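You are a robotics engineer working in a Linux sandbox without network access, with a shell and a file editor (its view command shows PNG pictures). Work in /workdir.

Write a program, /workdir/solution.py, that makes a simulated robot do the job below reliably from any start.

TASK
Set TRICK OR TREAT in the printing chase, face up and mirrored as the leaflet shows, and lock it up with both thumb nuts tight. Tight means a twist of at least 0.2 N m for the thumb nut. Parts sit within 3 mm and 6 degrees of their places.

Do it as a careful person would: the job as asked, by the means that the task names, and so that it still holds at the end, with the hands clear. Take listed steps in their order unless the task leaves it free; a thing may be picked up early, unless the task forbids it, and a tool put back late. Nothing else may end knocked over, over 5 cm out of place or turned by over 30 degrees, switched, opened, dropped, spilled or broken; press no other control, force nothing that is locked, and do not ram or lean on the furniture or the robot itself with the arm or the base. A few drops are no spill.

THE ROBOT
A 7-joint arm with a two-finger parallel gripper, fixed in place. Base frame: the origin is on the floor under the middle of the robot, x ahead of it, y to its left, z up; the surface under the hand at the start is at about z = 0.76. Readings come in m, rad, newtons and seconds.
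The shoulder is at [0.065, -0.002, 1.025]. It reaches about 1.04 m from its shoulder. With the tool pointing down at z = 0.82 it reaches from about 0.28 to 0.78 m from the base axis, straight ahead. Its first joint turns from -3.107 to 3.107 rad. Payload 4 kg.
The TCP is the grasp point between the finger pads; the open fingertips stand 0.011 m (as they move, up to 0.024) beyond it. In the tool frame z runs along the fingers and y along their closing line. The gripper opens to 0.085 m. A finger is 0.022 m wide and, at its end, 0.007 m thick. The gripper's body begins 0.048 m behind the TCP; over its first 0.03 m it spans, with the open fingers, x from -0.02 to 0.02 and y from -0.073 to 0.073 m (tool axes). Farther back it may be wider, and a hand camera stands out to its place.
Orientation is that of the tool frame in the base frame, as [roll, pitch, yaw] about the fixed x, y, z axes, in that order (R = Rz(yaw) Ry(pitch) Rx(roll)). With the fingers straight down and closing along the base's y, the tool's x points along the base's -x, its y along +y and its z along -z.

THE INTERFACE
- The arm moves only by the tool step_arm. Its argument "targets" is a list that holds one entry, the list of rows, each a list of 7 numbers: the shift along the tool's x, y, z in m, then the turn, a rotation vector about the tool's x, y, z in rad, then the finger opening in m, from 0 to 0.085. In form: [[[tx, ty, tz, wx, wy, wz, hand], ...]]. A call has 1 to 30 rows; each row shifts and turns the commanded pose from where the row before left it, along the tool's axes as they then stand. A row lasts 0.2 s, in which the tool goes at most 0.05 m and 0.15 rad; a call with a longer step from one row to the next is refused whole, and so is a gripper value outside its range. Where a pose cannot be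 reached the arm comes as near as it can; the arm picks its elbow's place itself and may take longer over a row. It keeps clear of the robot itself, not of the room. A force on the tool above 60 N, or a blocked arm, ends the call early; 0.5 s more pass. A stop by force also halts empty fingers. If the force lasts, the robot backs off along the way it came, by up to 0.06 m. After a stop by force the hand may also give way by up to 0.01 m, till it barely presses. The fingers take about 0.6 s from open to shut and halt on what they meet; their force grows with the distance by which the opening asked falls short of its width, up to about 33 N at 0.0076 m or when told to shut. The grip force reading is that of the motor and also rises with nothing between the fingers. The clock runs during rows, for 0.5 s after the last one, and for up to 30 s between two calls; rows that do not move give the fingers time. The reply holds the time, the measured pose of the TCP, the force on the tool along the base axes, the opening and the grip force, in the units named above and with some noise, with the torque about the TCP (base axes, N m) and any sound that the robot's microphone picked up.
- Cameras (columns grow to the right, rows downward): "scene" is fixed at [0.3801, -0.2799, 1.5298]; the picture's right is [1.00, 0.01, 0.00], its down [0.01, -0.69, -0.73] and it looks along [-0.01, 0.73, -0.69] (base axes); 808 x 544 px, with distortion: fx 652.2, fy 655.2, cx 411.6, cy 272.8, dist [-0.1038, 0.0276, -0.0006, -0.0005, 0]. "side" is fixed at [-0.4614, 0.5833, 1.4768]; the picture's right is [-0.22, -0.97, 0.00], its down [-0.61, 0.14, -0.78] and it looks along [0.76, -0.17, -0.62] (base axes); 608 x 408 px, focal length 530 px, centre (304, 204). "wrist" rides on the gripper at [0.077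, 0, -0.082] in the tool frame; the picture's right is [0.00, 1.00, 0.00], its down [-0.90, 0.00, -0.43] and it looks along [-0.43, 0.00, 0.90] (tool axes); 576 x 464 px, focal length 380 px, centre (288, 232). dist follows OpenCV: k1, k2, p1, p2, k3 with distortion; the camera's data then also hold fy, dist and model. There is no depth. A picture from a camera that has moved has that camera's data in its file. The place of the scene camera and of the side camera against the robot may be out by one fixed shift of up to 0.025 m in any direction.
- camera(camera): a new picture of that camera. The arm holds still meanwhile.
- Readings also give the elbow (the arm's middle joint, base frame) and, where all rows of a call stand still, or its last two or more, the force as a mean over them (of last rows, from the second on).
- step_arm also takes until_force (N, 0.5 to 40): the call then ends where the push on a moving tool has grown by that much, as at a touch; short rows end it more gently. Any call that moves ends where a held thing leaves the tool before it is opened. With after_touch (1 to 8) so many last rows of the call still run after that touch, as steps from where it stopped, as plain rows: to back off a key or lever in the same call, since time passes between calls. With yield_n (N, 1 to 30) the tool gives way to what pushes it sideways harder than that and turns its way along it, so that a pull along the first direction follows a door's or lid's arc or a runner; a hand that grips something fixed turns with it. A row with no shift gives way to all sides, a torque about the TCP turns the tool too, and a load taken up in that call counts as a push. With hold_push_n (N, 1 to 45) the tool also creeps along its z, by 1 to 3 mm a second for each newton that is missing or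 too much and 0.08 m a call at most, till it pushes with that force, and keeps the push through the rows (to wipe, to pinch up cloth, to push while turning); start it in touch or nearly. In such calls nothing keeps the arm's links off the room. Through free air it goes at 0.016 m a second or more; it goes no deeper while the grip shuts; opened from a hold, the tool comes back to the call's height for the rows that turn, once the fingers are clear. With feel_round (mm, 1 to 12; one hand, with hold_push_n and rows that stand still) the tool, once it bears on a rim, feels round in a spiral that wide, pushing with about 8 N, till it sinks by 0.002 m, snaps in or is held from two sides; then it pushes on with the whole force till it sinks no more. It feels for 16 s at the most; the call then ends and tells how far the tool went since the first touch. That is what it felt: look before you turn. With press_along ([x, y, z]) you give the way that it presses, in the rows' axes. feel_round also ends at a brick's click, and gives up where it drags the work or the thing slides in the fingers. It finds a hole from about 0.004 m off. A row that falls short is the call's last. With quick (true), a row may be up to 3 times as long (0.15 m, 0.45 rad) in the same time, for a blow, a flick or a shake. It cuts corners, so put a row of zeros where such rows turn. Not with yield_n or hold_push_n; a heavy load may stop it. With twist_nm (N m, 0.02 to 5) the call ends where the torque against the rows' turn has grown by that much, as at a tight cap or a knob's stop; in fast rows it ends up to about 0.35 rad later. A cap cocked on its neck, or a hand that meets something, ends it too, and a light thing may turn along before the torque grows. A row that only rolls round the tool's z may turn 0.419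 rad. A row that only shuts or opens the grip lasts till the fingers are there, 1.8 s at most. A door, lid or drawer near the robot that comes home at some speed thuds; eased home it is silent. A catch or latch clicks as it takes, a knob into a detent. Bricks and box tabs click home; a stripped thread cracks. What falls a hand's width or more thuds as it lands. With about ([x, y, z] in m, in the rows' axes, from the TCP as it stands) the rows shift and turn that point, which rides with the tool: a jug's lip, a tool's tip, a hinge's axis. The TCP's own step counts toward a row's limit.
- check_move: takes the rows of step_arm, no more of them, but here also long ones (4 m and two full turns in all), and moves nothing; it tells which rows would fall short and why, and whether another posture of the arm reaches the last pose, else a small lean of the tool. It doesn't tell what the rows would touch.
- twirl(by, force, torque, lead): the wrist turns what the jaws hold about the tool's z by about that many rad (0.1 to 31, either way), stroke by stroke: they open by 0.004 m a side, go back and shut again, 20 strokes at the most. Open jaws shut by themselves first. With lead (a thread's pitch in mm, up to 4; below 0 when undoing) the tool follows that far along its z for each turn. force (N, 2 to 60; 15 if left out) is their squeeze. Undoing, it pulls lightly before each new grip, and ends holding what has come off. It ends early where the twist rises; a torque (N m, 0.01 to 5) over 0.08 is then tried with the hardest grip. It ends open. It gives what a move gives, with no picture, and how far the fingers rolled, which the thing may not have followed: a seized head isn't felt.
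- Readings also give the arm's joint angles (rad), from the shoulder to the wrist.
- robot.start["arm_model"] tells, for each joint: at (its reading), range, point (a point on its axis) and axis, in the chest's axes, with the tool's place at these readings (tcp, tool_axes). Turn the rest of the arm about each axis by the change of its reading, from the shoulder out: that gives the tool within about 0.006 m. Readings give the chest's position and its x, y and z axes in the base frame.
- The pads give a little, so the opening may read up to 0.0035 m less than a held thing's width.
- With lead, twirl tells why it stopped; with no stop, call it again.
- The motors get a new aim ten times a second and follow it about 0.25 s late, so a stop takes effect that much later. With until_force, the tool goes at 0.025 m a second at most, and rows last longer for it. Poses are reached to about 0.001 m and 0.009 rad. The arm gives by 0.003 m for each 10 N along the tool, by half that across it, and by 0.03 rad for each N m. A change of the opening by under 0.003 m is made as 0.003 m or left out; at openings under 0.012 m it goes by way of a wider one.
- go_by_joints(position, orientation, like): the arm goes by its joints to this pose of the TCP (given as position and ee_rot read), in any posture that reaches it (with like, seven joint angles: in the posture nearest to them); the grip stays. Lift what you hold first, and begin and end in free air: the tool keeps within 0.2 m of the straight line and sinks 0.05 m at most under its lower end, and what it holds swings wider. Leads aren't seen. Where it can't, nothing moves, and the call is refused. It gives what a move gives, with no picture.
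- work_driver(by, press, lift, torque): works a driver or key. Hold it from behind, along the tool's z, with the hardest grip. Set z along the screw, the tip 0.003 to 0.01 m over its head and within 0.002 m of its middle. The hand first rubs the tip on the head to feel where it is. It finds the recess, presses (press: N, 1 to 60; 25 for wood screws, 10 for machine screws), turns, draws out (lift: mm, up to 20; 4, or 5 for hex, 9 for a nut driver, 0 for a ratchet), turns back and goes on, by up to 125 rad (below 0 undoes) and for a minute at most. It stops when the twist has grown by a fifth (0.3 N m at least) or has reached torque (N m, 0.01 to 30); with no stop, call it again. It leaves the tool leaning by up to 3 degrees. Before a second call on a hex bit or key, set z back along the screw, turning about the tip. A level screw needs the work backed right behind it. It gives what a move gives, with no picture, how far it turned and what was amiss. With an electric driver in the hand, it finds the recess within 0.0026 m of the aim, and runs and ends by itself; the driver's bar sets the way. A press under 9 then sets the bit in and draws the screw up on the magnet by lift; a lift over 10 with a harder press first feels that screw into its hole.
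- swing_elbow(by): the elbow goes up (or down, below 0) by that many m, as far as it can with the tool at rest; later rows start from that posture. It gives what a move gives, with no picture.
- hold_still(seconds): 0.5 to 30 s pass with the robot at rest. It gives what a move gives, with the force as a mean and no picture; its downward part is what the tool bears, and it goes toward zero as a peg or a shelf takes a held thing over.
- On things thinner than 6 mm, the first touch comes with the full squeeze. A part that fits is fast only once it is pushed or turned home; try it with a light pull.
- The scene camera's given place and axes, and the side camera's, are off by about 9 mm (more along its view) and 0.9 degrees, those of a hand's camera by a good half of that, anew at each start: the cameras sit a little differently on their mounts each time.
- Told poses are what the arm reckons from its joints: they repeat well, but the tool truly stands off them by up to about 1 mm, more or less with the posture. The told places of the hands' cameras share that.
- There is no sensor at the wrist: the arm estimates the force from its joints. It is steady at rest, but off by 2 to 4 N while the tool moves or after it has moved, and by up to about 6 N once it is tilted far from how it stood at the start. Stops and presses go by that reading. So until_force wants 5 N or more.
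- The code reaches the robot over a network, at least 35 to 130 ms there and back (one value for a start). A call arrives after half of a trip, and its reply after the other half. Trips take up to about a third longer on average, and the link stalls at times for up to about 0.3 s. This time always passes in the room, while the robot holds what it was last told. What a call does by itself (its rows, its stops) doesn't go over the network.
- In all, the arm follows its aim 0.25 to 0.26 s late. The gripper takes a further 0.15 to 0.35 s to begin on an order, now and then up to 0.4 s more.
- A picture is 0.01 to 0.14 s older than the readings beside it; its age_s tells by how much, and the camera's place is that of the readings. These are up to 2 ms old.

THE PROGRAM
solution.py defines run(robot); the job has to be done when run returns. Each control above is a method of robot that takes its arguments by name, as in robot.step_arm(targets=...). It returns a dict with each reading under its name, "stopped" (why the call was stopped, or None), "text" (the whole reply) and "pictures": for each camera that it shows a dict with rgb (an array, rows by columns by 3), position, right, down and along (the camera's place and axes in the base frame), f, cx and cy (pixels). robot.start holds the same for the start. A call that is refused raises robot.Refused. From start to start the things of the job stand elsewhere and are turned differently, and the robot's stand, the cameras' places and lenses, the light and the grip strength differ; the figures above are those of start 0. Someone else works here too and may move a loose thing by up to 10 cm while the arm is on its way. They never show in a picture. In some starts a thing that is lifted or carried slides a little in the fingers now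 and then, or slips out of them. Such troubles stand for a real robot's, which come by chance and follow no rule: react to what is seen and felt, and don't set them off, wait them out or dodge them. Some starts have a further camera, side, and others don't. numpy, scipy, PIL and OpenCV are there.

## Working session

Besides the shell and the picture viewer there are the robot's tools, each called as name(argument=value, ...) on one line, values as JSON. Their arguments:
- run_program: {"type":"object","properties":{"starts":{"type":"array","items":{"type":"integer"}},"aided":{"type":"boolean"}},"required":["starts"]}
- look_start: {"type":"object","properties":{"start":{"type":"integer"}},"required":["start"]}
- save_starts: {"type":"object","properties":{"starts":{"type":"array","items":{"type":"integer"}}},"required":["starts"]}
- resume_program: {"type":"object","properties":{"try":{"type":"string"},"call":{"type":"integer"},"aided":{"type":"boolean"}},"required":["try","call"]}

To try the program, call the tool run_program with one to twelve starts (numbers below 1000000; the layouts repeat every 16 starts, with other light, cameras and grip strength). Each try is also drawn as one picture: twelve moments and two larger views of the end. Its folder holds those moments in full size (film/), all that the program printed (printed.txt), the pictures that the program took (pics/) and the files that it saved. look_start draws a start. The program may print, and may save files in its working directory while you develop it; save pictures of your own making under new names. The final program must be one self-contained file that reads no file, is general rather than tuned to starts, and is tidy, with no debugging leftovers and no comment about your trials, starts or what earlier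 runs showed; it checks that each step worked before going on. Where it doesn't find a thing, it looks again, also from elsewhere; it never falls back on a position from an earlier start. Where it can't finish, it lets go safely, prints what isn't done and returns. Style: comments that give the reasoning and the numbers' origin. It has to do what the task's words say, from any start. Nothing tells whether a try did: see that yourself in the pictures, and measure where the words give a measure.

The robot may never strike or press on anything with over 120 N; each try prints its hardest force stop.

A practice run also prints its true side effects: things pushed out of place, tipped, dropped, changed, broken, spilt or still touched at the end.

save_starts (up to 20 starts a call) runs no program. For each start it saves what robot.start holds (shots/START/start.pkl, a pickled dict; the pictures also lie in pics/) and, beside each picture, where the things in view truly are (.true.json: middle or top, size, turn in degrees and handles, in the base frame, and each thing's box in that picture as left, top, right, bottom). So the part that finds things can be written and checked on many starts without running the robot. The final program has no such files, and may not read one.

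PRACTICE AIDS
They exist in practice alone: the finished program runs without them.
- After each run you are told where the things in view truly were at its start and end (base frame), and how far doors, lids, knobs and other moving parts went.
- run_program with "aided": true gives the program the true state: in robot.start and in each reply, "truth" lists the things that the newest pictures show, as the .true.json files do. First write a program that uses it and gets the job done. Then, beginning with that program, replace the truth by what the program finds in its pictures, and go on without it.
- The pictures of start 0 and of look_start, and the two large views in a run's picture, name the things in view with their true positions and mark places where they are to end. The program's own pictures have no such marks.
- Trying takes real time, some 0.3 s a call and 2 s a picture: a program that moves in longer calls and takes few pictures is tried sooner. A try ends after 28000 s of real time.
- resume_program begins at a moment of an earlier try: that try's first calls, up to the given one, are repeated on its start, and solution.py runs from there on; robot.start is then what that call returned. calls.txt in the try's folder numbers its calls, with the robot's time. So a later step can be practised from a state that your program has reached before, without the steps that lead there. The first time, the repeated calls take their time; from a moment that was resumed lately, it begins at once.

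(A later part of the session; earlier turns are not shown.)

```bash
cd /workdir && ls && wc -l src/*.py && cat mk.sh && cat src/a_head.py src/b_arm.py
```

```text
bak
data
dev
mk.sh
pics
runs
shots
solution.py
src
start0
view
  107 src/a_head.py
  217 src/b_arm.py
  238 src/c_shapes.py
  350 src/d_vision.py
  139 src/e_bench.py
  200 src/f_parts.py
  199 src/g_plan.py
  522 src/h_job.py
 1972 total
#!/bin/sh
# usage: mk.sh [extra files]   (FINAL=1 strips the #DBG lines)
if [ -n "$FINAL" ]; then cat src/*.py | grep -v '#DBG' > solution.py; else cat src/*.py dev/dbg.py "$@" > solution.py; fi
python3 -c "import ast;ast.parse(open('solution.py').read())"
"""Set TRICK OR TREAT in the chase and lock it up.

The leaflet's order is followed: spacing bars, three rows of type, lock bar, thumb nuts.

How it works
  * The wrist camera is calibrated on the fingers, then surveys the bench. Stereo gives a cloud
    of obstacles, and the parts are found by fitting their known shapes to the pictures.
  * A part that can't go straight to its place (tipped over, far out, hemmed in) is first
    carried to a clear spot on the board, and turned upright there.
  * Above its place, the held part and the chase are measured in one picture, so that errors of
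    the camera and the arm cancel, and so does any sliding in the fingers.
  * Each placing is checked in a new picture, and the whole forme before it is locked.

Lengths are in metres and angles in radians. A pose is a 4 x 4 matrix in the base frame. Sizes of
the parts and of the hand were measured in close wrist and scene pictures.
"""
import contextlib
import dataclasses
import functools
import itertools

import cv2
import numpy as np
from scipy import ndimage, sparse
from scipy.spatial import ConvexHull, cKDTree
from scipy.spatial.transform import Rotation

MM = 1e-3
DEG = np.pi / 180
X, Y, Z = np.eye(3)


# ---------------------------------------------------------------------------------- geometry

def pose(rotation=None, position=None):
    out = np.eye(4)
    if rotation is not None:
        out[:3, :3] = rotation
    if position is not None:
        out[:3, 3] = position
    return out


def turn(vector):
    """Rotation matrix (or matrices) of a rotation vector."""
    return Rotation.from_rotvec(vector).as_matrix()


def turn_between(a, b):
    """Rotation vector, in the base's axes, that takes pose a's orientation to b's."""
    return Rotation.from_matrix(b[:3, :3] @ a[:3, :3].T).as_rotvec()


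def inverse(t):
    return pose(t[:3, :3].T, -t[:3, :3].T @ t[:3, 3])


def apply(t, points):
    return np.asarray(points) @ t[:3, :3].T + t[:3, 3]


def shifted(t, by):
    return pose(t[:3, :3], t[:3, 3] + by)


def nudged(t, step):
    """Pose t shifted by step[:3] and turned about its own origin by step[3:]."""
    return pose(turn(step[3:]) @ t[:3, :3], t[:3, 3] + step[:3])


def unit(v):
    v = np.asarray(v, float)
    return v / (np.linalg.norm(v, axis=-1, keepdims=True) + 1e-12)


def norm(v):
    return np.linalg.norm(v, axis=-1)


def angle(a, b):
    return np.arccos(np.clip(np.sum(unit(a) * unit(b), axis=-1), -1, 1))


def swing_onto(a, b):
    """The smallest rotation that takes direction a to direction b."""
    axis = np.cross(a, b)
    if norm(axis) < 1e-9:
        axis = np.cross(a, X if abs(a[0]) < 0.9 else Y)
    return turn(unit(axis) * angle(a, b))


def grid(*axes):
    return np.stack(np.meshgrid(*axes, indexing="ij"), -1).reshape(-1, len(axes))


def span(low, high, step):
    """Evenly spaced values from low to high, about a step apart."""
    return np.linspace(low, high, int(round((high - low) / step)) + 1)


def line(a, b, step):
    """Poses on the straight way from a (left out) to b, at most a step and 0.1 rad apart."""
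    whole = np.r_[(b - a)[:3, 3], turn_between(a, b)]
    count = int(max(1, np.ceil(norm(whole[:3]) / step), np.ceil(norm(whole[3:]) / 0.1)))
    return np.array([nudged(a, whole * (k + 1) / count) for k in range(count)])


# ---------------------------------------------------------------------------------- the robot

OPEN = 0.085
# The wrist camera's place in the tool frame, by design. Its true place is found on each run.
MOUNT = pose(turn([-0.34757, -0.34830, 1.54304]), [0.0768, 0, -0.0812])


class Failed(Exception):
    """A step didn't work. The caller may try it another way."""


def fingertip(opening):
    """How far the fingertips stand beyond the TCP. They swing on an arc as the jaws shut."""
    return np.interp(opening / MM, [12.4, 20.5, 30.4, 40.3, 55.2, 70.4, 85.3],
                     [24.26, 24.09, 23.46, 22.41, 19.9, 16.25, 10.91]) * MM


def hand_boxes(opening):
    """Boxes (low corner, high corner) in the tool frame that enclose the hand.

    The first two are the fingertips, and the first six the whole fingers.
    """
    half, tip = opening / 2 / MM, fingertip(opening) / MM
    boxes = []
    for wide, thick, back, front in ((11, 7, tip - 12, tip), (11, 14, tip - 38, tip - 12),
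                                     (20, 32, -60, tip - 38)):
        boxes += [[(-wide, half, back), (wide, half + thick, front)],
                  [(-wide, -half - thick, back), (wide, -half, front)]]
    boxes += [[(-20, -73, -100), (20, 73, -48)],      # palm and linkage
              [(-45, -45, -360), (45, 45, -95)],      # wrist
              [(-63, -19, -115), (-20, 19, -73)],     # box on the palm's back
              [(20, -18, -118), (105, 18, -72)],      # camera
              [(30, -46, -162), (88, 46, -128)]]      # white housing above it
    return np.array(boxes) * MM


class Kinematics:
    """The arm's model, solved in closed form for elbow-up postures (third joint at zero)."""

    def __init__(self, start):
        model = start["arm_model"]
        self.at, self.limits = np.array(model["at"]), np.array(model["range"])
        chest = pose(np.array(start["chest axes"]).T, start["chest position"])
        self.points = apply(chest, model["point"])
        self.axes = unit(np.array(model["axis"]) @ chest[:3, :3].T)
        self.tool = chest @ pose(np.array(model["tool_axes"]).T, model["tcp"])
        # With all joints at zero the arm points straight up, which lays out its lengths.
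        links = [t[0] for t in self.links(np.zeros((1, 7)))]
        points = np.array([apply(t, p) for t, p in zip(links, self.points)])
        self.upright = links[-1] @ self.tool
        self.shoulder = np.r_[points[0, :2], points[1, 2]]
        self.upper, self.fore, self.hand = np.diff([*points[1::2, 2], self.upright[2, 3]])
        self.aside = self.shoulder[1] - self.upright[1, 3]

    def links(self, joints):
        total = np.tile(np.eye(4), (len(joints), 1, 1))
        for change, point, axis in zip((joints - self.at).T, self.points, self.axes):
            step = np.tile(np.eye(4), (len(joints), 1, 1))
            step[:, :3, :3] = turn(change[:, None] * axis)
            step[:, :3, 3] = point - step[:, :3, :3] @ point
            total = total @ step
            yield total

    def forward(self, joints):
        return list(self.links(joints))[-1] @ self.tool

    def solve(self, poses):
        """Joint angles for each pose, and how far (rad) they keep from trouble: < 0 is too near."""
        poses = np.reshape(poses, (-1, 4, 4))
        wrist = poses[:, :3, 3] - self.hand * poses[:, :3, 2] - self.shoulder
        out = np.sqrt(np.maximum(norm(wrist[:, :2]) ** 2 - self.aside ** 2, 1e-6))
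        q = np.zeros((len(poses), 7))
        q[:, 0] = np.arctan2(wrist[:, 1], wrist[:, 0]) + np.arctan2(self.aside, out)
        q[:, 3] = np.arccos(np.clip((out ** 2 + wrist[:, 2] ** 2 - self.upper ** 2 - self.fore ** 2)
                                    / (2 * self.upper * self.fore), -1, 1))
        q[:, 1] = np.arctan2(out, wrist[:, 2]) - np.arctan2(
            self.fore * np.sin(q[:, 3]), self.upper + self.fore * np.cos(q[:, 3]))
        forearm = turn(q[:, :1] * Z) @ turn((q[:, 1:2] + q[:, 3:4]) * Y)
        rest = forearm.transpose(0, 2, 1) @ poses[:, :3, :3] @ self.upright[:3, :3].T
        q[:, 4] = -np.arctan2(rest[:, 1, 2], rest[:, 0, 2])
        q[:, 5] = np.arccos(np.clip(rest[:, 2, 2], -1, 1))
        q[:, 6] = -np.arctan2(rest[:, 2, 1], -rest[:, 2, 0])
        room = np.minimum(q - self.limits[:, 0], self.limits[:, 1] - q).min(1) - 0.08
        # A straight elbow or a straight wrist is singular, and so is a wrist over the base.
        return q, np.minimum.reduce([room, q[:, 3] - 0.4, q[:, 5] - 0.3, 5 * (out - 0.15)])


class Arm:
    """Moves the tool to poses, and takes wrist pictures."""

    def __init__(self, robot):
        self.robot = robot
        self.model = Kinematics(robot.start)
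        # The camera's told place is a little truer than the TCP's reading. This is the difference
        # at the last picture; all poses outside this class are in the camera's terms.
        self.offset = np.zeros(3)
        self.opening = OPEN
        self.calls = 0 #DBG
        self.gripped = None                           # the width of what is in the fingers
        self.note(robot.start)
        self.aim = self.told
        # The camera may be told as standing a little farther along its own axis.
        told_eye = apply(inverse(self.told @ MOUNT), robot.start["pictures"]["wrist"]["position"])
        self.mount = self.told_mount = MOUNT @ pose(position=told_eye * Z)

    def note(self, reply):
        self.reply = reply
        self.told = pose(Rotation.from_euler("xyz", reply["ee_rot"]).as_matrix(), reply["position"])
        self.joints = np.array(reply["joint angles"])
        self.force = np.array(reply["ft_force"])
        self.width = reply["grip_width"]

    @property
    def tool(self):
        return shifted(self.told, self.offset)

    @property
    def target(self):
        return shifted(self.aim, self.offset)

    def call(self, control, **arguments):
        self.calls += 1 #DBG
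        try:
            self.note(getattr(self.robot, control)(**arguments))
        except self.robot.Refused as refusal:
            raise Failed(f"{control} was refused: {refusal}") from None
        if self.reply["stopped"]: say("   stop", control, self.reply["stopped"], self.force) #DBG
        if self.gripped and self.width < self.gripped - 0.006:
            self.gripped, self.aim = None, self.told
            raise Failed("the part slipped out of the fingers")
        return self.reply["stopped"]

    def rows(self, rows, **stops):
        return self.call("step_arm", targets=[[[*map(float, row), float(self.opening)]
                                               for row in rows]], **stops)

    def follow(self, poses, rest=1, **stops):
        """Go through poses, one a row. Returns why the arm stopped short, or None."""
        path = np.array([self.aim, *(shifted(goal, -self.offset) for goal in poses)])
        rows = [np.r_[(b - a)[:3, 3] @ a[:3, :3], turn_between(a, b) @ a[:3, :3]]
                for a, b in zip(path, path[1:])] + [np.zeros(6)] * rest
        self.aim, stopped = path[-1], None
        while rows and not stopped:
            stopped, rows = self.rows(rows[:30], **stops), rows[30:]
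        if not stopped and norm((self.told - self.aim)[:3, 3]) > 0.008:
            stopped = "fell short"
        if stopped and "row's line" in stopped:       # at a touch, the command stays on the path
            path = np.concatenate([line(a, b, 0.0002) for a, b in zip(path, path[1:])])
            self.aim = path[norm((path - self.told)[:, :3, 3]).argmin()]
        elif stopped:
            self.aim = self.told
        return stopped

    def move(self, goal, step=0.02, **options):
        return self.follow(line(self.target, goal, step), **options)

    def feel_down(self, goal, slow):
        """Come straight down to a goal till something is met, gently over the last stretch."""
        above = shifted(goal, min(slow, self.target[2, 3] - goal[2, 3]) * Z)
        return self.follow(np.r_[line(self.target, above, 0.004), line(above, goal, 0.0018)],
                           until_force=7)

    def swing(self, goal):
        """Go to a nearby pose by the joints, which puts the elbow back in its place."""
        goal = shifted(goal, -self.offset)
        stopped = self.call("go_by_joints", position=goal[:3, 3].tolist(),
                            orientation=Rotation.from_matrix(goal[:3, :3]).as_euler("xyz").tolist(),
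                            like=self.model.solve(goal)[0][0].tolist())
        self.aim = self.told if stopped else goal
        if stopped:
            raise Failed(f"the arm was stopped on its way: {stopped}")

    def run(self, path):
        """Follow a long path in pieces. Left alone, the elbow drifts and joints hit their ends."""
        for piece in np.array_split(path, 1 + len(path) // 16):
            stopped = self.follow(piece)
            if stopped and norm(self.force) > 20:
                raise Failed(f"the arm was stopped on its way: {stopped}")
            if stopped or np.abs(self.joints - self.model.solve(piece[-1])[0]).max() > 0.25:
                self.swing(piece[-1])

    def grip(self, opening):
        self.opening = float(np.clip(opening, 0, OPEN))
        self.rows([np.zeros(6)] * 2)

    def grasp(self, width):
        """Shut the fingers with their whole force, which takes 7.6 mm of overlap."""
        self.grip(width - 0.01)
        self.rows([np.zeros(6)] * 2)
        if not -0.005 < self.width - width < 0.004:
            raise Failed(f"the fingers shut to {self.width / MM:.0f} mm, not {width / MM:.0f}")
        self.gripped = width

    def release(self, opening):
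        self.gripped = None
        self.grip(opening)
        self.rows([np.zeros(6)] * 2)

    def twirl(self, by, torque):
        """Screw down what is between the fingers, on a thread of 1 mm pitch. They end open."""
        self.gripped = None
        stopped = self.call("twirl", by=float(by), force=15, torque=torque, lead=1)
        self.aim, self.opening = self.told, self.width
        return stopped

    def picture(self):
        self.calls += 1 #DBG
        if norm((self.told - self.aim)[:3, 3]) > 0.0015: say("   resync", six(self.aim, self.told, np.eye(3))) #DBG
        # After a stop the commanded pose is only known roughly. In free air the reading gives it.
        if norm((self.told - self.aim)[:3, 3]) > 0.0015:
            self.aim = self.told
        picture = self.robot.camera(camera="wrist")["pictures"]["wrist"]
        view = View(picture, self.told_mount, self.mount, self.width)
        self.offset = view.tool[:3, 3] - self.told[:3, 3]
        return view
```

```bash
cd /workdir && cat src/h_job.py | head -420
```

```text
# ---------------------------------------------------------------------------------- the job

# Heights (mm) above its place at which a part is still clear of everything, has surely entered its
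# groove, channel or studs, and may be let go. A nut drops 2 mm onto its stud before the thread
# takes it, 6 mm above its seat. Heights read by touch are true to about 2 mm.
DESCENTS = {"bar": (3, 1.5, 3), "block": (12.5, 9, 3.5), "lock": (23.3, 17, 3.5), "nut": (8, 6, 9.5)}


class Job:
    def __init__(self, robot):
        self.robot, self.arm = robot, Arm(robot)
        self.forme = forme()
        self.loose = []                               # parts that lie about
        self.done = set()                             # slots of the forme that are filled
        self.rolled = np.zeros(len(self.forme))       # how far each slot's nut has been turned
        self.held = None                              # the part in the fingers, in the tool's frame
        self.lost = None                              # where to look for a part that is unaccounted for
        self.chase = self.board = self.finder = self.bench = self.terrain = None

    # ------------------------------------------------------------------------------ getting about

    def way_to(self, goal):
        """A path to a pose in free air, along the joints' natural way and as low as is clear."""
        arm, start = self.arm, self.arm.target
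        first, last = arm.model.solve([start, goal])[0]
        first = np.clip(first, *arm.model.limits.T)
        first[6] += 2 * np.pi * round((arm.joints[6] - first[6]) / (2 * np.pi))
        skin = hand_skin(round(max(arm.width, arm.opening) / MM))
        if self.held:
            skin = np.r_[skin, self.held.crust[::10]]
        ends = self.terrain.clearance(carried(np.array([start, goal]), skin), 0.006).min(1)
        count = int(max(norm((goal - start)[:3, 3]) / 0.025, np.abs(last - first).max() / 0.08)) + 2
        share = np.linspace(0, 1, count + 1)[:, None]
        arc = arm.model.forward(first + share * (last - first))
        # The joints would sweep the hand round on an arc, out over the clutter. Keep their turns,
        # but go straight if the arm can.
        straight = start[:3, 3] + share * (goal - start)[:3, 3]
        for rise, bulge in itertools.product((0, 0.02, 0.05, 0.1, 0.16), (0, 0.5, 1, -1)):
            path = arc.copy()
            path[:, :3, 3] = straight + bulge * (arc[:, :3, 3] - straight) \
                + rise * np.minimum(1, 5 * np.minimum(share, 1 - share)) * Z
            path[0], path[-1] = start, goal
            room = arm.model.solve(path)[1]
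            if room.min() > min(room[0], 0) - 0.15 and \
                    self.terrain.clearance(carried(path, skin), 0.006).min() >= min(*ends, 0.012) - 0.001:
                return np.concatenate([line(a, b, 0.03) for a, b in zip(path, path[1:])])
        return None

    def travel(self, goal):
        path = self.way_to(goal)
        if path is None:
            raise Failed("there is no clear way for the arm")
        self.arm.run(path)

    def look(self, eyes, target, heading=None):
        """Take a picture of a target from the first of some eyes that suits the arm."""
        arm = self.arm
        cameras = np.array([camera_poses(eye, target) for eye in eyes])
        cost = 0.4 * np.repeat(np.arange(len(eyes)), cameras.shape[1])
        cameras = cameras.reshape(-1, 4, 4)
        tools = cameras @ inverse(arm.mount)
        joints, room = arm.model.solve(tools)
        cost += 0.15 * np.abs(joints - arm.joints).max(1) - 2 * np.minimum(room, 0.25)
        if heading is not None:
            cost += 2 * (1 - np.abs(cameras[:, :3, 1] @ heading))
        skin = hand_skin(round(arm.width / MM))
        for k in np.argsort(cost):
            if room[k] > 0 and self.terrain.clearance(apply(tools[k], skin), 0.012).min() > 0.015:
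                path = self.way_to(tools[k])
                if path is not None:
                    arm.run(path)
                    return arm.picture()
        return None

    def look_down(self, board, x, y, height, ahead=0.0):
        """A picture from above a spot on the board, or from as near to there as the arm gets."""
        eye = apply(board, [x, y, height])
        inward = -unit(eye * [1, 1, 0])
        return self.look([eye + k * 0.025 * inward for k in (0, 1, 2, 3, 4, -1, -2)],
                         apply(board, [x, y + ahead, 0]), board[:3, 0])

    # ------------------------------------------------------------------------------ surveying

    def find_chase(self):
        """Find the chase roughly with a fixed camera, then closely with the wrist camera."""
        arm = self.arm
        for camera in [name for name in ("scene", "side") if name in self.robot.start["pictures"]]:
            for guess in board_guesses(self.robot.start["pictures"][camera], TABLE + BOARD_TOP):
                guess = shifted(guess, -BOARD_TOP * Z)
                self.terrain = Terrain.unknown(guess)
                views = self.scan(guess, [(0, 0), (0.05, -0.05), (-0.05, -0.04)], 0.32)
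                if len(views) < 2:
                    continue
                arm.mount, _ = calibrate(views, mount_from_fingers(views))
                yaws = grid([0, 90, 180, 270], span(-12, 12, 3)).sum(1) * DEG
                offsets = span(-0.08, 0.08, 0.004)
                wood = Finder(guess, views).wood
                for _, chase in search(CHASE, turn(yaws[:, None] * Z) @ guess[:3, :3],
                                       apply(guess, grid(offsets, offsets, [BOARD_TOP])), views, wood):
                    chase = fit(CHASE, chase, views, reaches=(6, 5, 4, 3, 2, 1.5),
                                slack=(0.01, 0.01, 0.003, 0.003, 0.003, 0.1))
                    if agreement(CHASE, chase, views, wood)[0] > 0.52:
                        return chase, views
        raise Failed("the chase wasn't found")

    def scan(self, board, spots, height):
        views = [self.look_down(board, x, y, height, (0.02 - y) / 2) for x, y in spots]
        return [view for view in views if view]

    def sweep_bench(self, board, rows):
        """Pictures in a zigzag along the board, so that each spot is seen from several sides."""
        along = span(-0.46, 0.46, 0.04) * -np.sign(apply(inverse(board), self.arm.tool[:3, 3])[0])
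        return self.scan(board, zip(along, itertools.cycle(rows)), 0.26)

    def survey(self):
        chase, views = self.find_chase()
        board = chase @ inverse(CHASE_ON_BOARD)
        self.terrain = Terrain.unknown(board)
        views += self.sweep_bench(board, (-0.08, 0.01, 0.1))
        self.arm.mount, chase = calibrate(views, self.arm.mount, chase)
        self.chase, self.board = Part("chase", chase), chase @ inverse(CHASE_ON_BOARD)
        self.finder = Finder(self.board, views)
        points = self.take_stock(views)
        for part in self.loose:                       # stereo smears things by up to 9 mm
            points = points[part.gap(points) > 0.009]
        self.bench = Terrain.surveyed(self.board, points)
        self.remap()

    def placed(self, index):
        return Part(self.forme[index].name, self.chase.place @ self.forme[index].place)

    def known(self, but=None):
        return [part for part in (self.chase, *map(self.placed, self.done), *self.loose) if part is not but]

    def remap(self, but=None):
        self.terrain = self.bench.plus(np.vstack([part.crust for part in self.known(but)]))

    def missing(self):
        names = [slot.name for slot in self.forme]
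        for part in self.known()[1:]:
            names.remove(part.name)
        return names

    def take_stock(self, views):
        """Check the loose parts that some pictures show, and look there for the missing ones."""
        for k, part in enumerate(self.loose):
            near = nearest_views(views, part.middle, 4)
            if len(near) > 2:
                seen = self.finder.measure(part.name, part.place, near, self.known(part))
                self.loose[k] = self.finder.settle(seen, near, self.known(part))
        self.loose = [part for part in self.loose if part.merit > 0.54]
        points = stereo(views, self.board[2, 3])
        if self.missing(): keep(self, "stock", views, parts=[], known=[(p.name, p.place) for p in self.known()], missing=self.missing()) if self.bench else 0 #DBG
        self.loose += self.finder.find(self.missing(), self.finder.heaps(points, self.known()),
                                       views, self.known())
        say("stock: missing", self.missing(), [(p.name, round(float(p.merit), 2), round(p.lean / DEG)) for p in self.loose]) #DBG
        return points

    def look_round(self, spot):
        """Find a part again: first closely from all sides of a spot, then up to 15 cm from it."""
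        spot = np.r_[spot[:2], self.finder.ground(spot)]
        self.terrain = self.terrain.plus(spot + box_skin((-0.04, -0.04, 0), (0.04, 0.04, 0.04), 0.005))
        views, target = [self.arm.picture()], spot + 0.015 * Z
        # Slanting by 35 degrees, views show a thing's sides too. They are spread round from this one.
        side = unit((views[0].eye - target) * [1, 1, 0])
        for way in turn(np.outer([100, 180, 260], DEG * Z)) @ side:
            views.append(self.look([target + 0.2 * (np.sin(slant) * way + np.cos(slant) * Z)
                                    for slant in np.array([35, 25, 12, 0]) * DEG], target))
        views = [view for view in views if view]
        keep(self, "close", views, parts=[], spot=spot, known=[(p.name, p.place) for p in self.known()], missing=self.missing()) #DBG
        found = self.finder.find(self.missing(), [spot], views, self.known(), wide=0.012, least=0.68)
        say("close:", [(p.name, round(float(p.merit), 2), round(p.lean / DEG), (apply(inverse(self.chase.place), p.middle) / MM).round()) for p in found], len(views), f"#{self.arm.calls} t={self.arm.reply['time']:.0f}") #DBG
        self.loose += found
        if self.missing():
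            x, y = apply(inverse(self.board), spot)[:2]
            offsets = zip(span(-0.12, 0.12, 0.04), itertools.cycle((-0.06, 0.06, 0)))
            self.take_stock(self.scan(self.board, [(x + dx, np.clip(y, -0.04, 0.05) + dy)
                                                   for dx, dy in offsets], 0.26))
        self.remap()

    # ------------------------------------------------------------------------------ handling parts

    def choose(self, slot):
        """A part for a slot and a plan for it, or else a neighbour that has to go first."""
        for rows in ((0.09, -0.07, 0), (-0.03, 0.06, -0.11)):
            if not any(part.name == slot.name for part in self.loose):
                self.take_stock(self.sweep_bench(self.board, rows))
        parts = [part for part in self.loose if part.name == slot.name]
        goals = alike(slot.name, self.chase.place @ slot.place)
        near = [(other, []) for part in parts for other in self.loose
                if other is not part and other.gap(part.crust[::20]).min() < 0.03]
        for candidates in ([(part, goals) for part in parts], near):
            options = []
            for part, wanted in candidates:
                self.remap(part)
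                options.append((part, Planner(self.arm.model, self.terrain).plan(part, wanted)))
            self.remap()
            options = [option for option in options if option[1]]
            if options:
                return max(options, key=lambda option: (option[1].last, -option[0].lean))
        if not parts:
            raise Failed(f"the {slot.name} wasn't found")
        self.loose.remove(parts[0])                   # look at it afresh: it may lie otherwise
        self.lost = parts[0].middle
        raise Failed(f"there is no way to take the {slot.name}")

    def pick(self, part, plan):
        arm = self.arm
        arm.opening = plan.opening
        self.travel(backed(part.place @ plan.approach, BACK))
        self.loose.remove(part)
        self.lost = part.middle
        # It may have been moved since it was seen. Before a last grip, make sure of its glyph too.
        guesses = rivals(part, GLYPHS) if plan.last and part.name in GLYPHS else [(part.name, part.place)]
        view = arm.picture()
        seen = self.finder.likeliest(guesses, [view], self.known(), reaches=(8, 5, 3, 2),
                                     slack=np.array([2, 2, 0.3, 4, 4, 50]) * MM)
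        say(f"pick {part.name} lean {part.lean / DEG:.0f} last {plan.last} tilt {angle(arm.tool[:3, 2], -Z) / DEG:.0f} t={arm.reply['time']:.0f} #{arm.calls} seen", seen.name, round(seen.merit, 2), six(part.place, seen.place, np.eye(3))) #DBG
        keep(self, "pick", [view], parts=[(seen.name, seen.place)]) #DBG
        place = min(alike(part.name, seen.place), key=lambda p: norm(turn_between(p, part.place)))
        if seen.merit < part.doubt or seen.name != part.name or norm(turn_between(place, part.place)) > 0.3:
            raise Failed(f"the {part.name} isn't lying as it was")
        self.remap()
        tool = place @ plan.approach
        arm.move(backed(tool, 0.03), rest=0)
        if arm.move(tool, step=0.005, until_force=10):
            raise Failed(f"the fingers met something on their way to the {part.name}")
        arm.grasp(plan.width)
        say("  width", round(arm.width / MM, 1), "of", plan.width / MM, six(tool, arm.tool), arm.force) #DBG
        # The pads centre the part between them, but not along them.
        short = apply(inverse(arm.tool), tool[:3, 3]) * [1, 0, 1]
        self.held = Part(part.name, shifted(inverse(plan.hold), short))
        skin = hand_skin(round(plan.width / MM))
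        for way in (unit(Z - tool[:3, 2]), -tool[:3, 2]):
            path = line(tool, shifted(tool, BACK * way), 0.008)
            if self.terrain.clearance(carried(path, skin), 0.003).min() > 0:
                break
        if arm.follow(path[:2], until_force=12, rest=0) or arm.follow(path[2:]):
            raise Failed(f"the {part.name} couldn't be lifted")

    def in_hand(self, view):
        """Measure the held part. The pads fix all but its slide and its turn between them.

        One picture tells little of how far off it is, so it takes a clearly better fit to believe
        in a slide, and the more so the longer the slide.
        """
        name, place, axes = self.held.name, view.tool @ self.held.place, view.tool[:3, :3]
        options = dict(axes=axes, reaches=(6, 4, 3, 2, 1.5),
                       shown=max(0.05, 0.95 * in_sight(self.held.shape, place, view)[0].mean()))
        part = self.finder.measure(name, place, [view], [], **options,
                                   slack=np.array([1, 0.3, 0.1, 5, 3, 10]) * MM)
        pivot = apply(view.tool, (fingertip(self.arm.width) - 0.005) * Z)
        slides = [self.finder.measure(
            name, pose(turn(pitch * axes[:, 1]), pivot + axes @ [x, 0, z]) @ shifted(place, -pivot),
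            [view], [], **options, slack=np.array([3, 0.5, 3, 10, 100, 10]) * MM)
            for x, z, pitch in grid(span(-0.004, 0.004, 0.004), span(0, 0.01, 0.005), span(-0.3, 0.3, 0.15))
            if part.merit < 0.85]
        still = part #DBG
        part = max([part, *slides], key=lambda fitted: fitted.merit - (fitted is not part) * (
            0.08 + 12 * norm(fitted.middle - part.middle) + 0.25 * norm(turn_between(place, fitted.place))))
        say("  in hand", round(still.merit, 2), six(place, still.place, axes), "or", round(part.merit, 2), six(place, part.place, axes)) #DBG
        if part is not still: say("  SLID") #DBG
        self.held = Part(name, inverse(view.tool) @ part.place, part.merit)
        return part

    def put_down(self, place):
        """Rest the held part on the board. The next step sees how it came to lie."""
        arm = self.arm
        self.travel(shifted(place @ inverse(self.held.place), 0.035 * Z))
        view = arm.picture()
        self.in_hand(view)
        keep(self, "hand", [view], parts=[(self.held.name, view.tool @ self.held.place)]) #DBG
        tool = place @ inverse(self.held.place)
        arm.feel_down(shifted(tool, -0.003 * Z), 0.009)
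        say("  down", six(tool, arm.tool, np.eye(3)), arm.force) #DBG
        self.let_go(0.012)

    def part_left(self):
        """The held part has left the hand, or is about to. It is to be looked for there."""
        if self.held:
            self.held, self.lost = None, apply(self.arm.tool, self.held.middle)

    def let_go(self, wider):
        arm = self.arm
        self.part_left()
        arm.release(arm.width + wider)
        arm.move(backed(arm.target, BACK), step=0.012)

    def track_chase(self, views, others=()):
        """The chase only stands on the board, and creeps when it is pushed. Follow it."""
        others = [(part.shape, part.place) for part in (*self.known()[1:], *others)]
        last = self.chase.place
        for reach in (0.003, 0.009):
            fits = [fit(CHASE, shifted(last, offset), views, others,
                        slack=(0.003, 0.003, 1e-4, 1e-4, 1e-4, 0.02))
                    for offset in grid(*[span(-reach, reach, 0.003)] * 2, [0])]
            merits = [agreement(CHASE, place, views, self.finder.wood, others)[0]
                      - 10 * norm((place - last)[:3, 3]) for place in fits]
            say("  chase", round(max(merits), 2), six(last, fits[np.argmax(merits)])) #DBG
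            if max(merits) > 0.42:
                self.chase = Part("chase", fits[np.argmax(merits)])
                return
        raise Failed("the chase isn't where it was")

    def aim_at(self, goal):
        """The tool's pose that brings the held part to a goal in the chase's frame.

        Both are measured in one picture.
        """
        view = self.arm.picture()
        part = self.in_hand(view)
        keep(self, "hover", [view], parts=[(part.name, part.place), ("chase", self.chase.place)], done=set(self.done)) #DBG
        self.track_chase([view], [part])
        tool = self.chase.place @ goal @ inverse(self.held.place)
        hand = apply(tool, hand_skin(round(self.arm.width / MM)))
        say("  part", six(self.chase.place @ goal, part.place, self.chase.place[:3, :3]), "room", round(min(other.gap(hand).min() for other in self.known()) / MM, 1)) #DBG
        if part.merit < part.doubt - 0.07 or min(other.gap(hand).min() for other in self.known()) < -MM \
                or part.name == "nut" and angle(tool[:3, 2], -Z) > 4 * DEG:
            raise Failed(f"the {part.name} has slid too far in the fingers")
        return tool

    def lower(self, goal):
        """Lower the held part to a goal in the chase's frame. Returns the tool's pose there."""
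        arm, name = self.arm, self.held.name
        clear, entered, home = np.array(DESCENTS.get(name, DESCENTS["block"])) * MM
        self.travel(shifted(self.chase.place @ goal @ inverse(self.held.place), (0.04 - goal[2, 3]) * Z))
        arm.move(shifted(self.aim_at(goal), (clear + 0.005) * Z), step=0.005, until_force=10)
        tool = self.aim_at(goal)
        bottom = shifted(tool, -0.002 * Z)
        arm.feel_down(bottom, clear + 0.004)
        # If it has caught on a rim, rub it round in widening circles under a light push.
        for radius in (0.001, 0.002):
            height = (arm.tool - tool)[2, 3]
            say(f"  down #{arm.calls}", six(tool, arm.tool, self.chase.place[:3, :3]), arm.force) #DBG
            if not entered < height < clear + 0.003:
                break
            ring = np.r_[[[0, 0]], circle(0, 0, radius, 8), [[radius, 0], [0, 0]]]
            arm.follow([shifted(tool, [x, y, height - 0.0015]) for x, y in ring])
            arm.feel_down(bottom, clear)
        if home < (arm.tool - tool)[2, 3] < entered:  # it is in, but rubs
            arm.move(bottom, step=0.002, until_force=18)
        say(f"  home", six(tool, arm.tool, self.chase.place[:3, :3]), arm.force) #DBG
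        if (arm.tool - tool)[2, 3] > home:
            raise Failed(f"the {name} didn't go down into its place")
        return tool

    def sits(self, index, views):
        """Whether pictures show a slot rightly filled, with a margin on the 3 mm and 6 degrees."""
        part, axes = self.placed(index), self.chase.place[:3, :3]
        others = [other for other in self.known() if norm(other.middle - part.middle) > MM]
        guesses = rivals(part, GLYPHS) if part.name in GLYPHS else [(part.name, part.place)]
        seen = self.finder.likeliest(guesses, views, others, reaches=(8, 5, 3, 2), axes=axes,
                                     slack=np.array([3, 3, 0.2, 2, 2, 100]) * MM)
        turned = min(norm(turn_between(place, seen.place)) for place in alike(part.name, part.place))
        say("  set", part.name, seen.name, round(seen.merit, 2), six(part.place, seen.place, axes)) #DBG
        keep(self, "set", views, parts=[(seen.name, seen.place)]) #DBG
        return seen.name == part.name and seen.merit > part.doubt and (
            part.name == "nut" or norm(seen.middle - part.middle) < 2.5 * MM and turned < 4 * DEG)

    def tighten(self, index):
        """Run a nut down its six turns of M6 thread, till it bears 0.3 N m.

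        The pads slip at about 0.4 N m, so a weak grip is tried with less, though over the 0.2 asked.
        """
        arm, seat = self.arm, self.placed(index).place
        self.part_left()
        for torque in (0.3, 0.3, 0.3, 0.3, 0.3, 0.3, 0.26, 0.23):
            # One stroke comes first, to see that the nut stays on its stud when the fingers open.
            stopped = arm.twirl(np.clip(41 - self.rolled[index], 1, 14) if self.rolled[index] else 2.5, torque)
            self.rolled[index] += arm.reply["fingers rolled"]
            say(f"  twirl #{arm.calls}", torque, round(self.rolled[index], 2), stopped) #DBG
            if stopped and self.rolled[index] > 30:
                arm.twirl(0.5, torque + 0.05)
                say("  snug", arm.reply["fingers rolled"], arm.reply["stopped"]) #DBG
                return
            rise = max(0, 6 - self.rolled[index] / (2 * np.pi)) * MM
            nut = self.finder.measure("nut", shifted(seat, rise * Z), [arm.picture()], [],
                                      reaches=(12, 8, 5, 3, 2), slack=np.array([3, 3, 0.3, 20, 20, 1]) * MM)
            say("  on stud", round(nut.merit, 2), six(seat, nut.place)) #DBG
            if nut.merit < nut.doubt:
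                self.rolled[index] = 0
                raise Failed("the nut has come off its stud")
        raise Failed("the nut didn't come tight")

    def insert(self, index, goal):
        """Set the held part in its slot."""
        arm, name = self.arm, self.held.name
        # A block comes down a little to the right of its place, and then closes up its row.
        gap = 0.004 * (name in GLYPHS)
        tool = self.lower(shifted(inverse(self.chase.place) @ goal, gap * X))
        if gap:
            left = -self.chase.place[:3, 0]
            arm.move(shifted(tool, (gap + 0.0013) * left - 0.0005 * Z), step=0.0015)
            say("  slid", six(shifted(tool, gap * left), arm.tool, self.chase.place[:3, :3]), arm.force) #DBG
            arm.move(shifted(arm.target, -0.001 * left), rest=0)
        self.finish(index)

    def finish(self, index):
        """Tighten the part if it is a nut, let go of it, and see that it sits in its slot."""
        name = self.forme[index].name
        if name == "nut":
            self.tighten(index)
        self.let_go(0.007)
        views = [self.arm.picture()]
        self.track_chase(views, [self.placed(index)])
        if not self.sits(index, views):
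            raise Failed(f"the {name} doesn't sit right")
        self.done.add(index)
        self.lost = None
        self.remap()

    def adopt(self, index):
        """Take up a slot whose part is there already, after a mishap. Tells whether it was."""
        slot = self.placed(index)
        for part in self.loose:
            off = part.middle - slot.middle
            if part.name == slot.name == "nut" and norm(off[:2]) < 0.003 and off[2] < 0.009 and part.lean < 0.2:
                holds = grips("nut", True)[0]
                tools = shifted(slot.place, off * Z) @ holds
                tool = tools[Planner(self.arm.model, self.terrain).strain(tools).argmin()]
```

```bash
cd /workdir && sed -n 420,530p src/h_job.py; cat src/g_plan.py
```

```text
                tool = tools[Planner(self.arm.model, self.terrain).strain(tools).argmin()]
                self.arm.opening = 0.04
                self.travel(backed(tool, BACK))
                self.loose.remove(part)
                self.lost = part.middle
                if self.arm.feel_down(tool, 0.01):
                    raise Failed("the fingers met something on their way to the nut")
                self.finish(index)
                return True
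            if part.name == slot.name != "nut" and norm(off) < 0.0018 and any(
                    norm(turn_between(part.place, place)) < 4 * DEG for place in alike(slot.name, slot.place)):
                self.loose.remove(part)
                self.done.add(index)
                return True
        return False

    # ------------------------------------------------------------------------------ the whole job

    def proof(self):
        """Look the forme over from three sides, and strike off whatever doesn't sit right."""
        views = self.scan(self.chase.place, [(0.05, 0.03), (0.1, -0.04), (0, -0.04)], 0.21)
        self.track_chase(views)
        wrong = [index for index in sorted(self.done) if not self.sits(index, views)]
        if wrong:
            self.done -= set(wrong)
            self.lost = self.chase.middle
            raise Failed(f"the {self.forme[wrong[0]].name} has left its place")

    def withdraw(self):
        """After a mishap, get the hand into free air."""
        arm = self.arm
        arm.aim = arm.told
        if not arm.gripped:
            self.part_left()
            arm.release(arm.width + 0.007)
            arm.move(backed(arm.target, 0.02), step=0.005, until_force=15)
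        lowest = apply(arm.tool, fingertip(arm.width) * Z)[2] - self.board[2, 3]
        arm.move(shifted(arm.target, max(0, 0.085 - lowest) * Z), step=0.005, until_force=15)
        self.remap()

    def step(self):
        """Do the next thing: put right what went wrong, or else move one part."""
        if self.held:
            self.put_down(Planner(self.arm.model, self.terrain).anywhere(self.held, self.arm.gripped))
        elif self.lost is not None:
            spot, self.lost = self.lost, None
            self.look_round(spot)
        else:
            index = min(set(range(len(self.forme))) - self.done)
            if self.adopt(index):
                say("adopted", index) #DBG
                return
            if self.forme[index].name == "lock":
                self.proof()
            part, plan = self.choose(self.forme[index])
            self.pick(part, plan)
            if plan.last:
                self.insert(index, plan.place)
            else:
                self.put_down(plan.place)
            dump(self) #DBG

    def work(self):
        """Fill the slots in order. A smooth job takes about 30 steps, and a mishap a few more."""
        mishaps = []
        for _ in range(120):
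            try:
                self.step()
                if len(self.done) == len(self.forme):
                    return self.proof()
            except Failed as failure:
                say("FAILED", failure, f"#{self.arm.calls} t={self.arm.reply['time']:.0f}") #DBG
                mishaps.append((len(self.done), str(failure)))
                if mishaps.count(mishaps[-1]) > 6:    # the same trouble each time: it won't pass
                    raise
                print(f"Trying again: {failure}.")
                self.withdraw()
        raise Failed("the parts were moved about to no end")

    def retire(self):
        """Leave the hand empty and well above the work."""
        if self.held:
            with contextlib.suppress(Failed):
                self.withdraw()
                self.step()
        if self.held:                                 # with no way to the board, set it down right here
            self.arm.feel_down(shifted(self.arm.target, -0.2 * Z), 0)
            self.let_go(0.012)
        self.arm.move(shifted(self.arm.target, 0.05 * Z), step=0.005, until_force=15)


def run(robot):
    job = Job(robot)
    try:
        job.survey()
        dump(job) #DBG
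        job.work()
        print("The forme is set and locked up.")
    except Failed as failure:
        left = [slot.name for index, slot in enumerate(job.forme) if index not in job.done]
        print(f"Not finished: {failure}. Still to do: {', '.join(left)}.")
    with contextlib.suppress(Failed):
        job.retire()


# ---------------------------------------------------------------------------------- grips

BACK = 0.05                                           # the hand comes in straight from this far
STEEPEST = 60 * DEG                                   # leaning more, the palm meets the table
# Room to leave, from ample to scant: between each open pad and the part, and round the hand.
ROOMS = ((6 * MM, 4.5 * MM), (4 * MM, 3 * MM), (2.5 * MM, 1.5 * MM))


def backed(tool, distance):
    return tool @ pose(position=-distance * Z)


def last_tips(name, face, down):
    """Where the fingertips may be, in a part's frame, for the grip that sets it in the chase.

    They stay 1.5 mm or more above the bars and walls (a block), the floor (a bar), the lock bar
    (its knob) or the type (a nut). On a block they also keep off its left-hand neighbour.
    """
    height = {"bar": 4.5, "lock": 14.5, "nut": 16.5}.get(name, 14.2) * MM + 11 * MM * abs(down[0])
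    if name == "bar":
        return grid(span(-0.03, 0.03, 0.015), [0], [height])
    overhang = 11 * MM * abs(down[2]) + max(0, down[0]) * (FACE * MM + 0.003 - height)
    return [[max(0, face[:, 0].min() + overhang + 0.7 * MM) * (name in GLYPHS), 0, height]]


@functools.cache
def grips(name, last):
    """Ways to hold a part: the tool's poses in its frame, open and shut, then widths and costs.

    The hand may be pitched any way about the closing line. Far out, where the arm only reaches
    with the hand leaning, it may also come rolled a little; the pads then turn the part square.
    """
    shape, found = SHAPES[name], []
    pieces = shape.solids if name == "nut" and not last else shape.solids[-1:]   # body, knob or head
    turns = range(0, 180, 15) if name == "nut" else [0] if last or name == "bar" else [0, 90]
    most = {"nut": 0, "bar": 30}.get(name, 18) if last else 180
    rolls = [0] if last or len(shape.solids) > 1 else [0, 7, -7, 14, -14]
    for piece, across, pitch in itertools.product(
            pieces, turn(np.outer(turns, DEG * Z)) @ Y, range(-most, most + 1, 6)):
        middle, width, side = piece.mean(0), np.ptp(piece @ across), np.cross(across, Z)
        half = 4 * MM if name == "nut" else np.ptp(piece @ side) / 2
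        face = grid(span(-half, half, MM), span(piece[:, 2].min(), piece[:, 2].max(), MM)) @ [side, Z]
        down = turn(pitch * DEG * across) @ -Z
        sideways = np.cross(across, down)
        pad = grid(span(-0.011, 0.011, 0.002), span(-0.04, 0, 0.002), [width / 2 + 2 * MM]) \
            @ [sideways, down, across]
        offsets = span(-1, 1, 0.5) * (0.03 if name == "bar" else 0.008)
        squares = [np.c_[np.cross(y, down), y, down] for y in (across, -across)]
        turned = [(roll, turn(roll * DEG * sideways) @ axes, axes) for roll in rolls for axes in squares]
        for tip in last_tips(name, face, down) if last else \
                middle + grid(span(-0.006, 0.009, 0.003), offsets) @ [down, sideways]:
            touch = np.sum((abs((face - tip) @ sideways) < 11 * MM) & ((face - tip) @ down < 0))
            if touch < 60 or len(shape.solids) > 1 and shape.gap(tip + pad).min() < 1.5 * MM:
                continue                              # too few square mm, or a wider piece in the way
            cost = 40 / touch + 10 * abs((tip - middle) @ sideways) + last * abs(pitch) / 40
            found += [(*(pose(axes, tip - fingertip(width) * axes[:, 2]) for axes in both), width,
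                       cost + abs(roll) / 25) for roll, *both in turned if touch > 14 * abs(roll)]
    return tuple(np.array(column) for column in zip(*found))


@dataclasses.dataclass
class Plan:
    """How to hold a part, and where to take it: to its own place if last, else to the board."""
    approach: np.ndarray
    hold: np.ndarray
    width: float
    opening: float
    place: np.ndarray
    last: bool


class Planner:
    """Chooses grips that the arm can reach, and that keep the hand clear of a terrain."""

    def __init__(self, model, terrain):
        self.model, self.terrain = model, terrain

    def strain(self, tools):
        """A cost for each pose of the tool, infinite if the arm can't come straight in to it."""
        tilt = angle(tools[:, :3, 2], -Z)
        room = np.full(len(tools), -1.0)
        near = tilt < STEEPEST
        if near.any():
            room[near] = np.minimum(*(self.model.solve(backed(tools[near], b))[1] for b in (0, BACK)))
        return np.where(room > 0, 0.6 * tilt ** 2 + 2 * np.maximum(0.25 - room, 0), np.inf)

    def clear(self, tool, width, room):
        gap, margin = room
        way = np.array([backed(tool, share * BACK) for share in (0, 0.2, 0.5, 1)])
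        return all(self.terrain.clearance(carried(poses, hand_skin(round(opening / MM))), margin).min()
                   > 1.5 * MM for poses, opening in ((way[:1], width), (way, width + 2 * gap)))

    def direct(self, part, goals, room):
        """A grip that takes a part where it lies and also sets it in one of its goal poses."""
        holds, _, widths, costs = grips(part.name, True)
        ends = np.array([self.strain(goal @ holds) for goal in goals])
        costs = costs + self.strain(part.place @ holds) + ends.min(0)
        for k in np.argsort(costs)[:np.isfinite(costs).sum()]:
            if self.clear(part.place @ holds[k], widths[k], room):
                return Plan(holds[k], holds[k], widths[k], widths[k] + 2 * room[0],
                            goals[ends[:, k].argmin()], True)
        return None

    def spots(self):
        """The freest spots on the board, preferring those at which the arm is at ease."""
        terrain = self.terrain
        free = ndimage.distance_transform_edt(terrain.heights < BOARD_TOP + 0.002) * terrain.CELL
        spots = apply(terrain.board, grid(span(-0.3, 0.3, 0.025), span(-0.05, 0.05, 0.025), [BOARD_TOP]))
        merit = np.minimum(free[terrain.cells(spots)[0]], 0.07) \
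            - 0.5 * np.maximum(abs(norm(spots[:, :2]) - 0.6) - 0.07, 0)
        return spots[np.argsort(-merit)[:12]]

    def aside(self, part, slopes, room):
        """A grip that takes a part to a free spot, and rests it there at a slope from upright.

        Unless that is upright, the part is turned so that the hand can right it further.
        """
        approaches, holds, widths, costs = grips(part.name, False)
        ups = np.array([turn(slope * DEG * holds[:, :3, 1]) @ Z for slope in slopes])
        tilts = angle(holds[:, :3, 2], -ups)
        ups, tilt = ups[tilts.argmin(0), np.arange(len(holds))], tilts.min(0)
        costs = costs + self.strain(part.place @ approaches) \
            + np.where(tilt < STEEPEST, 0.6 * tilt ** 2, np.inf)
        dead_ends = set()
        for k in np.argsort(costs)[:np.isfinite(costs).sum()]:
            if not self.clear(part.place @ approaches[k], widths[k], room):
                continue
            for there in self.restings(part.name, holds[k], widths[k], ups[k], dead_ends):
                if there.lean < 0.1 or self.aside(there, stages(there)[-2], ROOMS[0]):
                    return Plan(approaches[k], holds[k], widths[k], widths[k] + 2 * room[0],
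                                there.place, False)
                dead_ends.add(tuple(there.place[:3, 2].round(1)))
        return None

    def restings(self, name, hold, width, up, dead_ends=()):
        """The ways, easiest first, to rest a held part on a free spot with one of its sides up."""
        shape = SHAPES[name]
        if (apply(hold, hand_skin(round(width / MM))) @ up).min() < (shape.corners @ up).min() + 2.5 * MM:
            return                                    # the fingers would meet the board first
        rests = standing(shape, turn(span(0, 345, 15)[:, None] * DEG * Z) @ swing_onto(up, Z))
        places = np.array([shifted(rest, spot) for spot in self.spots for rest in rests])
        strains = self.strain(places @ hold) + 0.002 * np.arange(len(places))
        for k in np.argsort(strains)[:np.isfinite(strains).sum()]:
            there = Part(name, places[k])
            if tuple(there.place[:3, 2].round(1)) not in dead_ends \
                    and self.terrain.clearance(there.crust[::20], 0.018).min() > -0.003 \
                    and self.clear(there.place @ hold, width, ROOMS[0]):
                yield there

    def anywhere(self, held, width):
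        """A place on the board for a held part, the right way up if the grip allows it."""
        for up in (Z, X, -X, Y, -Y, -Z):
            for there in self.restings(held.name, inverse(held.place), width, up):
                return there.place
        raise Failed(f"there is nowhere to put the {held.name}")

    def plan(self, part, goals):
        """Straight to its place if that leaves fair room, else by way of the board."""
        ample, fair, scant = ROOMS
        plans = itertools.chain(
            (self.direct(part, goals, room) for room in (ample, fair) if goals),
            (self.aside(part, slopes, room) for slopes in stages(part) for room in (ample, fair)),
            (self.direct(part, goals, scant) for _ in goals[:1]),
            (self.aside(part, slopes, scant) for slopes in stages(part)))
        return next(filter(None, plans), None)


def stages(part):
    """Slopes (degrees) at which a part can rest, from upright down to the way it lies now.

    The hand can turn a part by little more than a right angle at a time. A nut lies at 70 degrees,
    on its rim and its shank, or at 90 on its rim.
    """
    side = (70, -70, 90, -90) if part.name == "nut" else (90, -90)
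    return [(0,), side, (180,)][:1 + (part.lean > 45 * DEG) + (part.lean > 120 * DEG)]


# The leaflet's picture of the forme: mirror-image type, which reads from right to left.
ROWS = {46.8: "K C I R T", 0: "pumpkin R O bat", -46.8: "T A E R T"}


def forme():
    """Each part's name and place in the chase's frame (mm), in the leaflet's order."""
    places = [("bar", (50.8, side * GROOVE_Y, -GROOVE_DEPTH)) for side in (1, -1)]
    for y, row in ROWS.items():
        widths = [GLYPHS[name][0] for name in row.split()]
        places += [(name, (end - width / 2, y, 0))
                   for name, width, end in zip(row.split(), widths, np.cumsum(widths))]
    places += [("lock", (STUD_X, 0, 0))] + [("nut", (STUD_X, side * STUD_Y, 12)) for side in (1, -1)]
    return [Part(name, pose(position=np.multiply(place, MM))) for name, place in places]


def alike(name, place):
    """The poses in which a part looks the same as in this one."""
    count = 24 if name == "nut" else 2 if name in TWO_WAY else 1
    return [place @ pose(turn(2 * np.pi * k / count * Z)) for k in range(count)]
```

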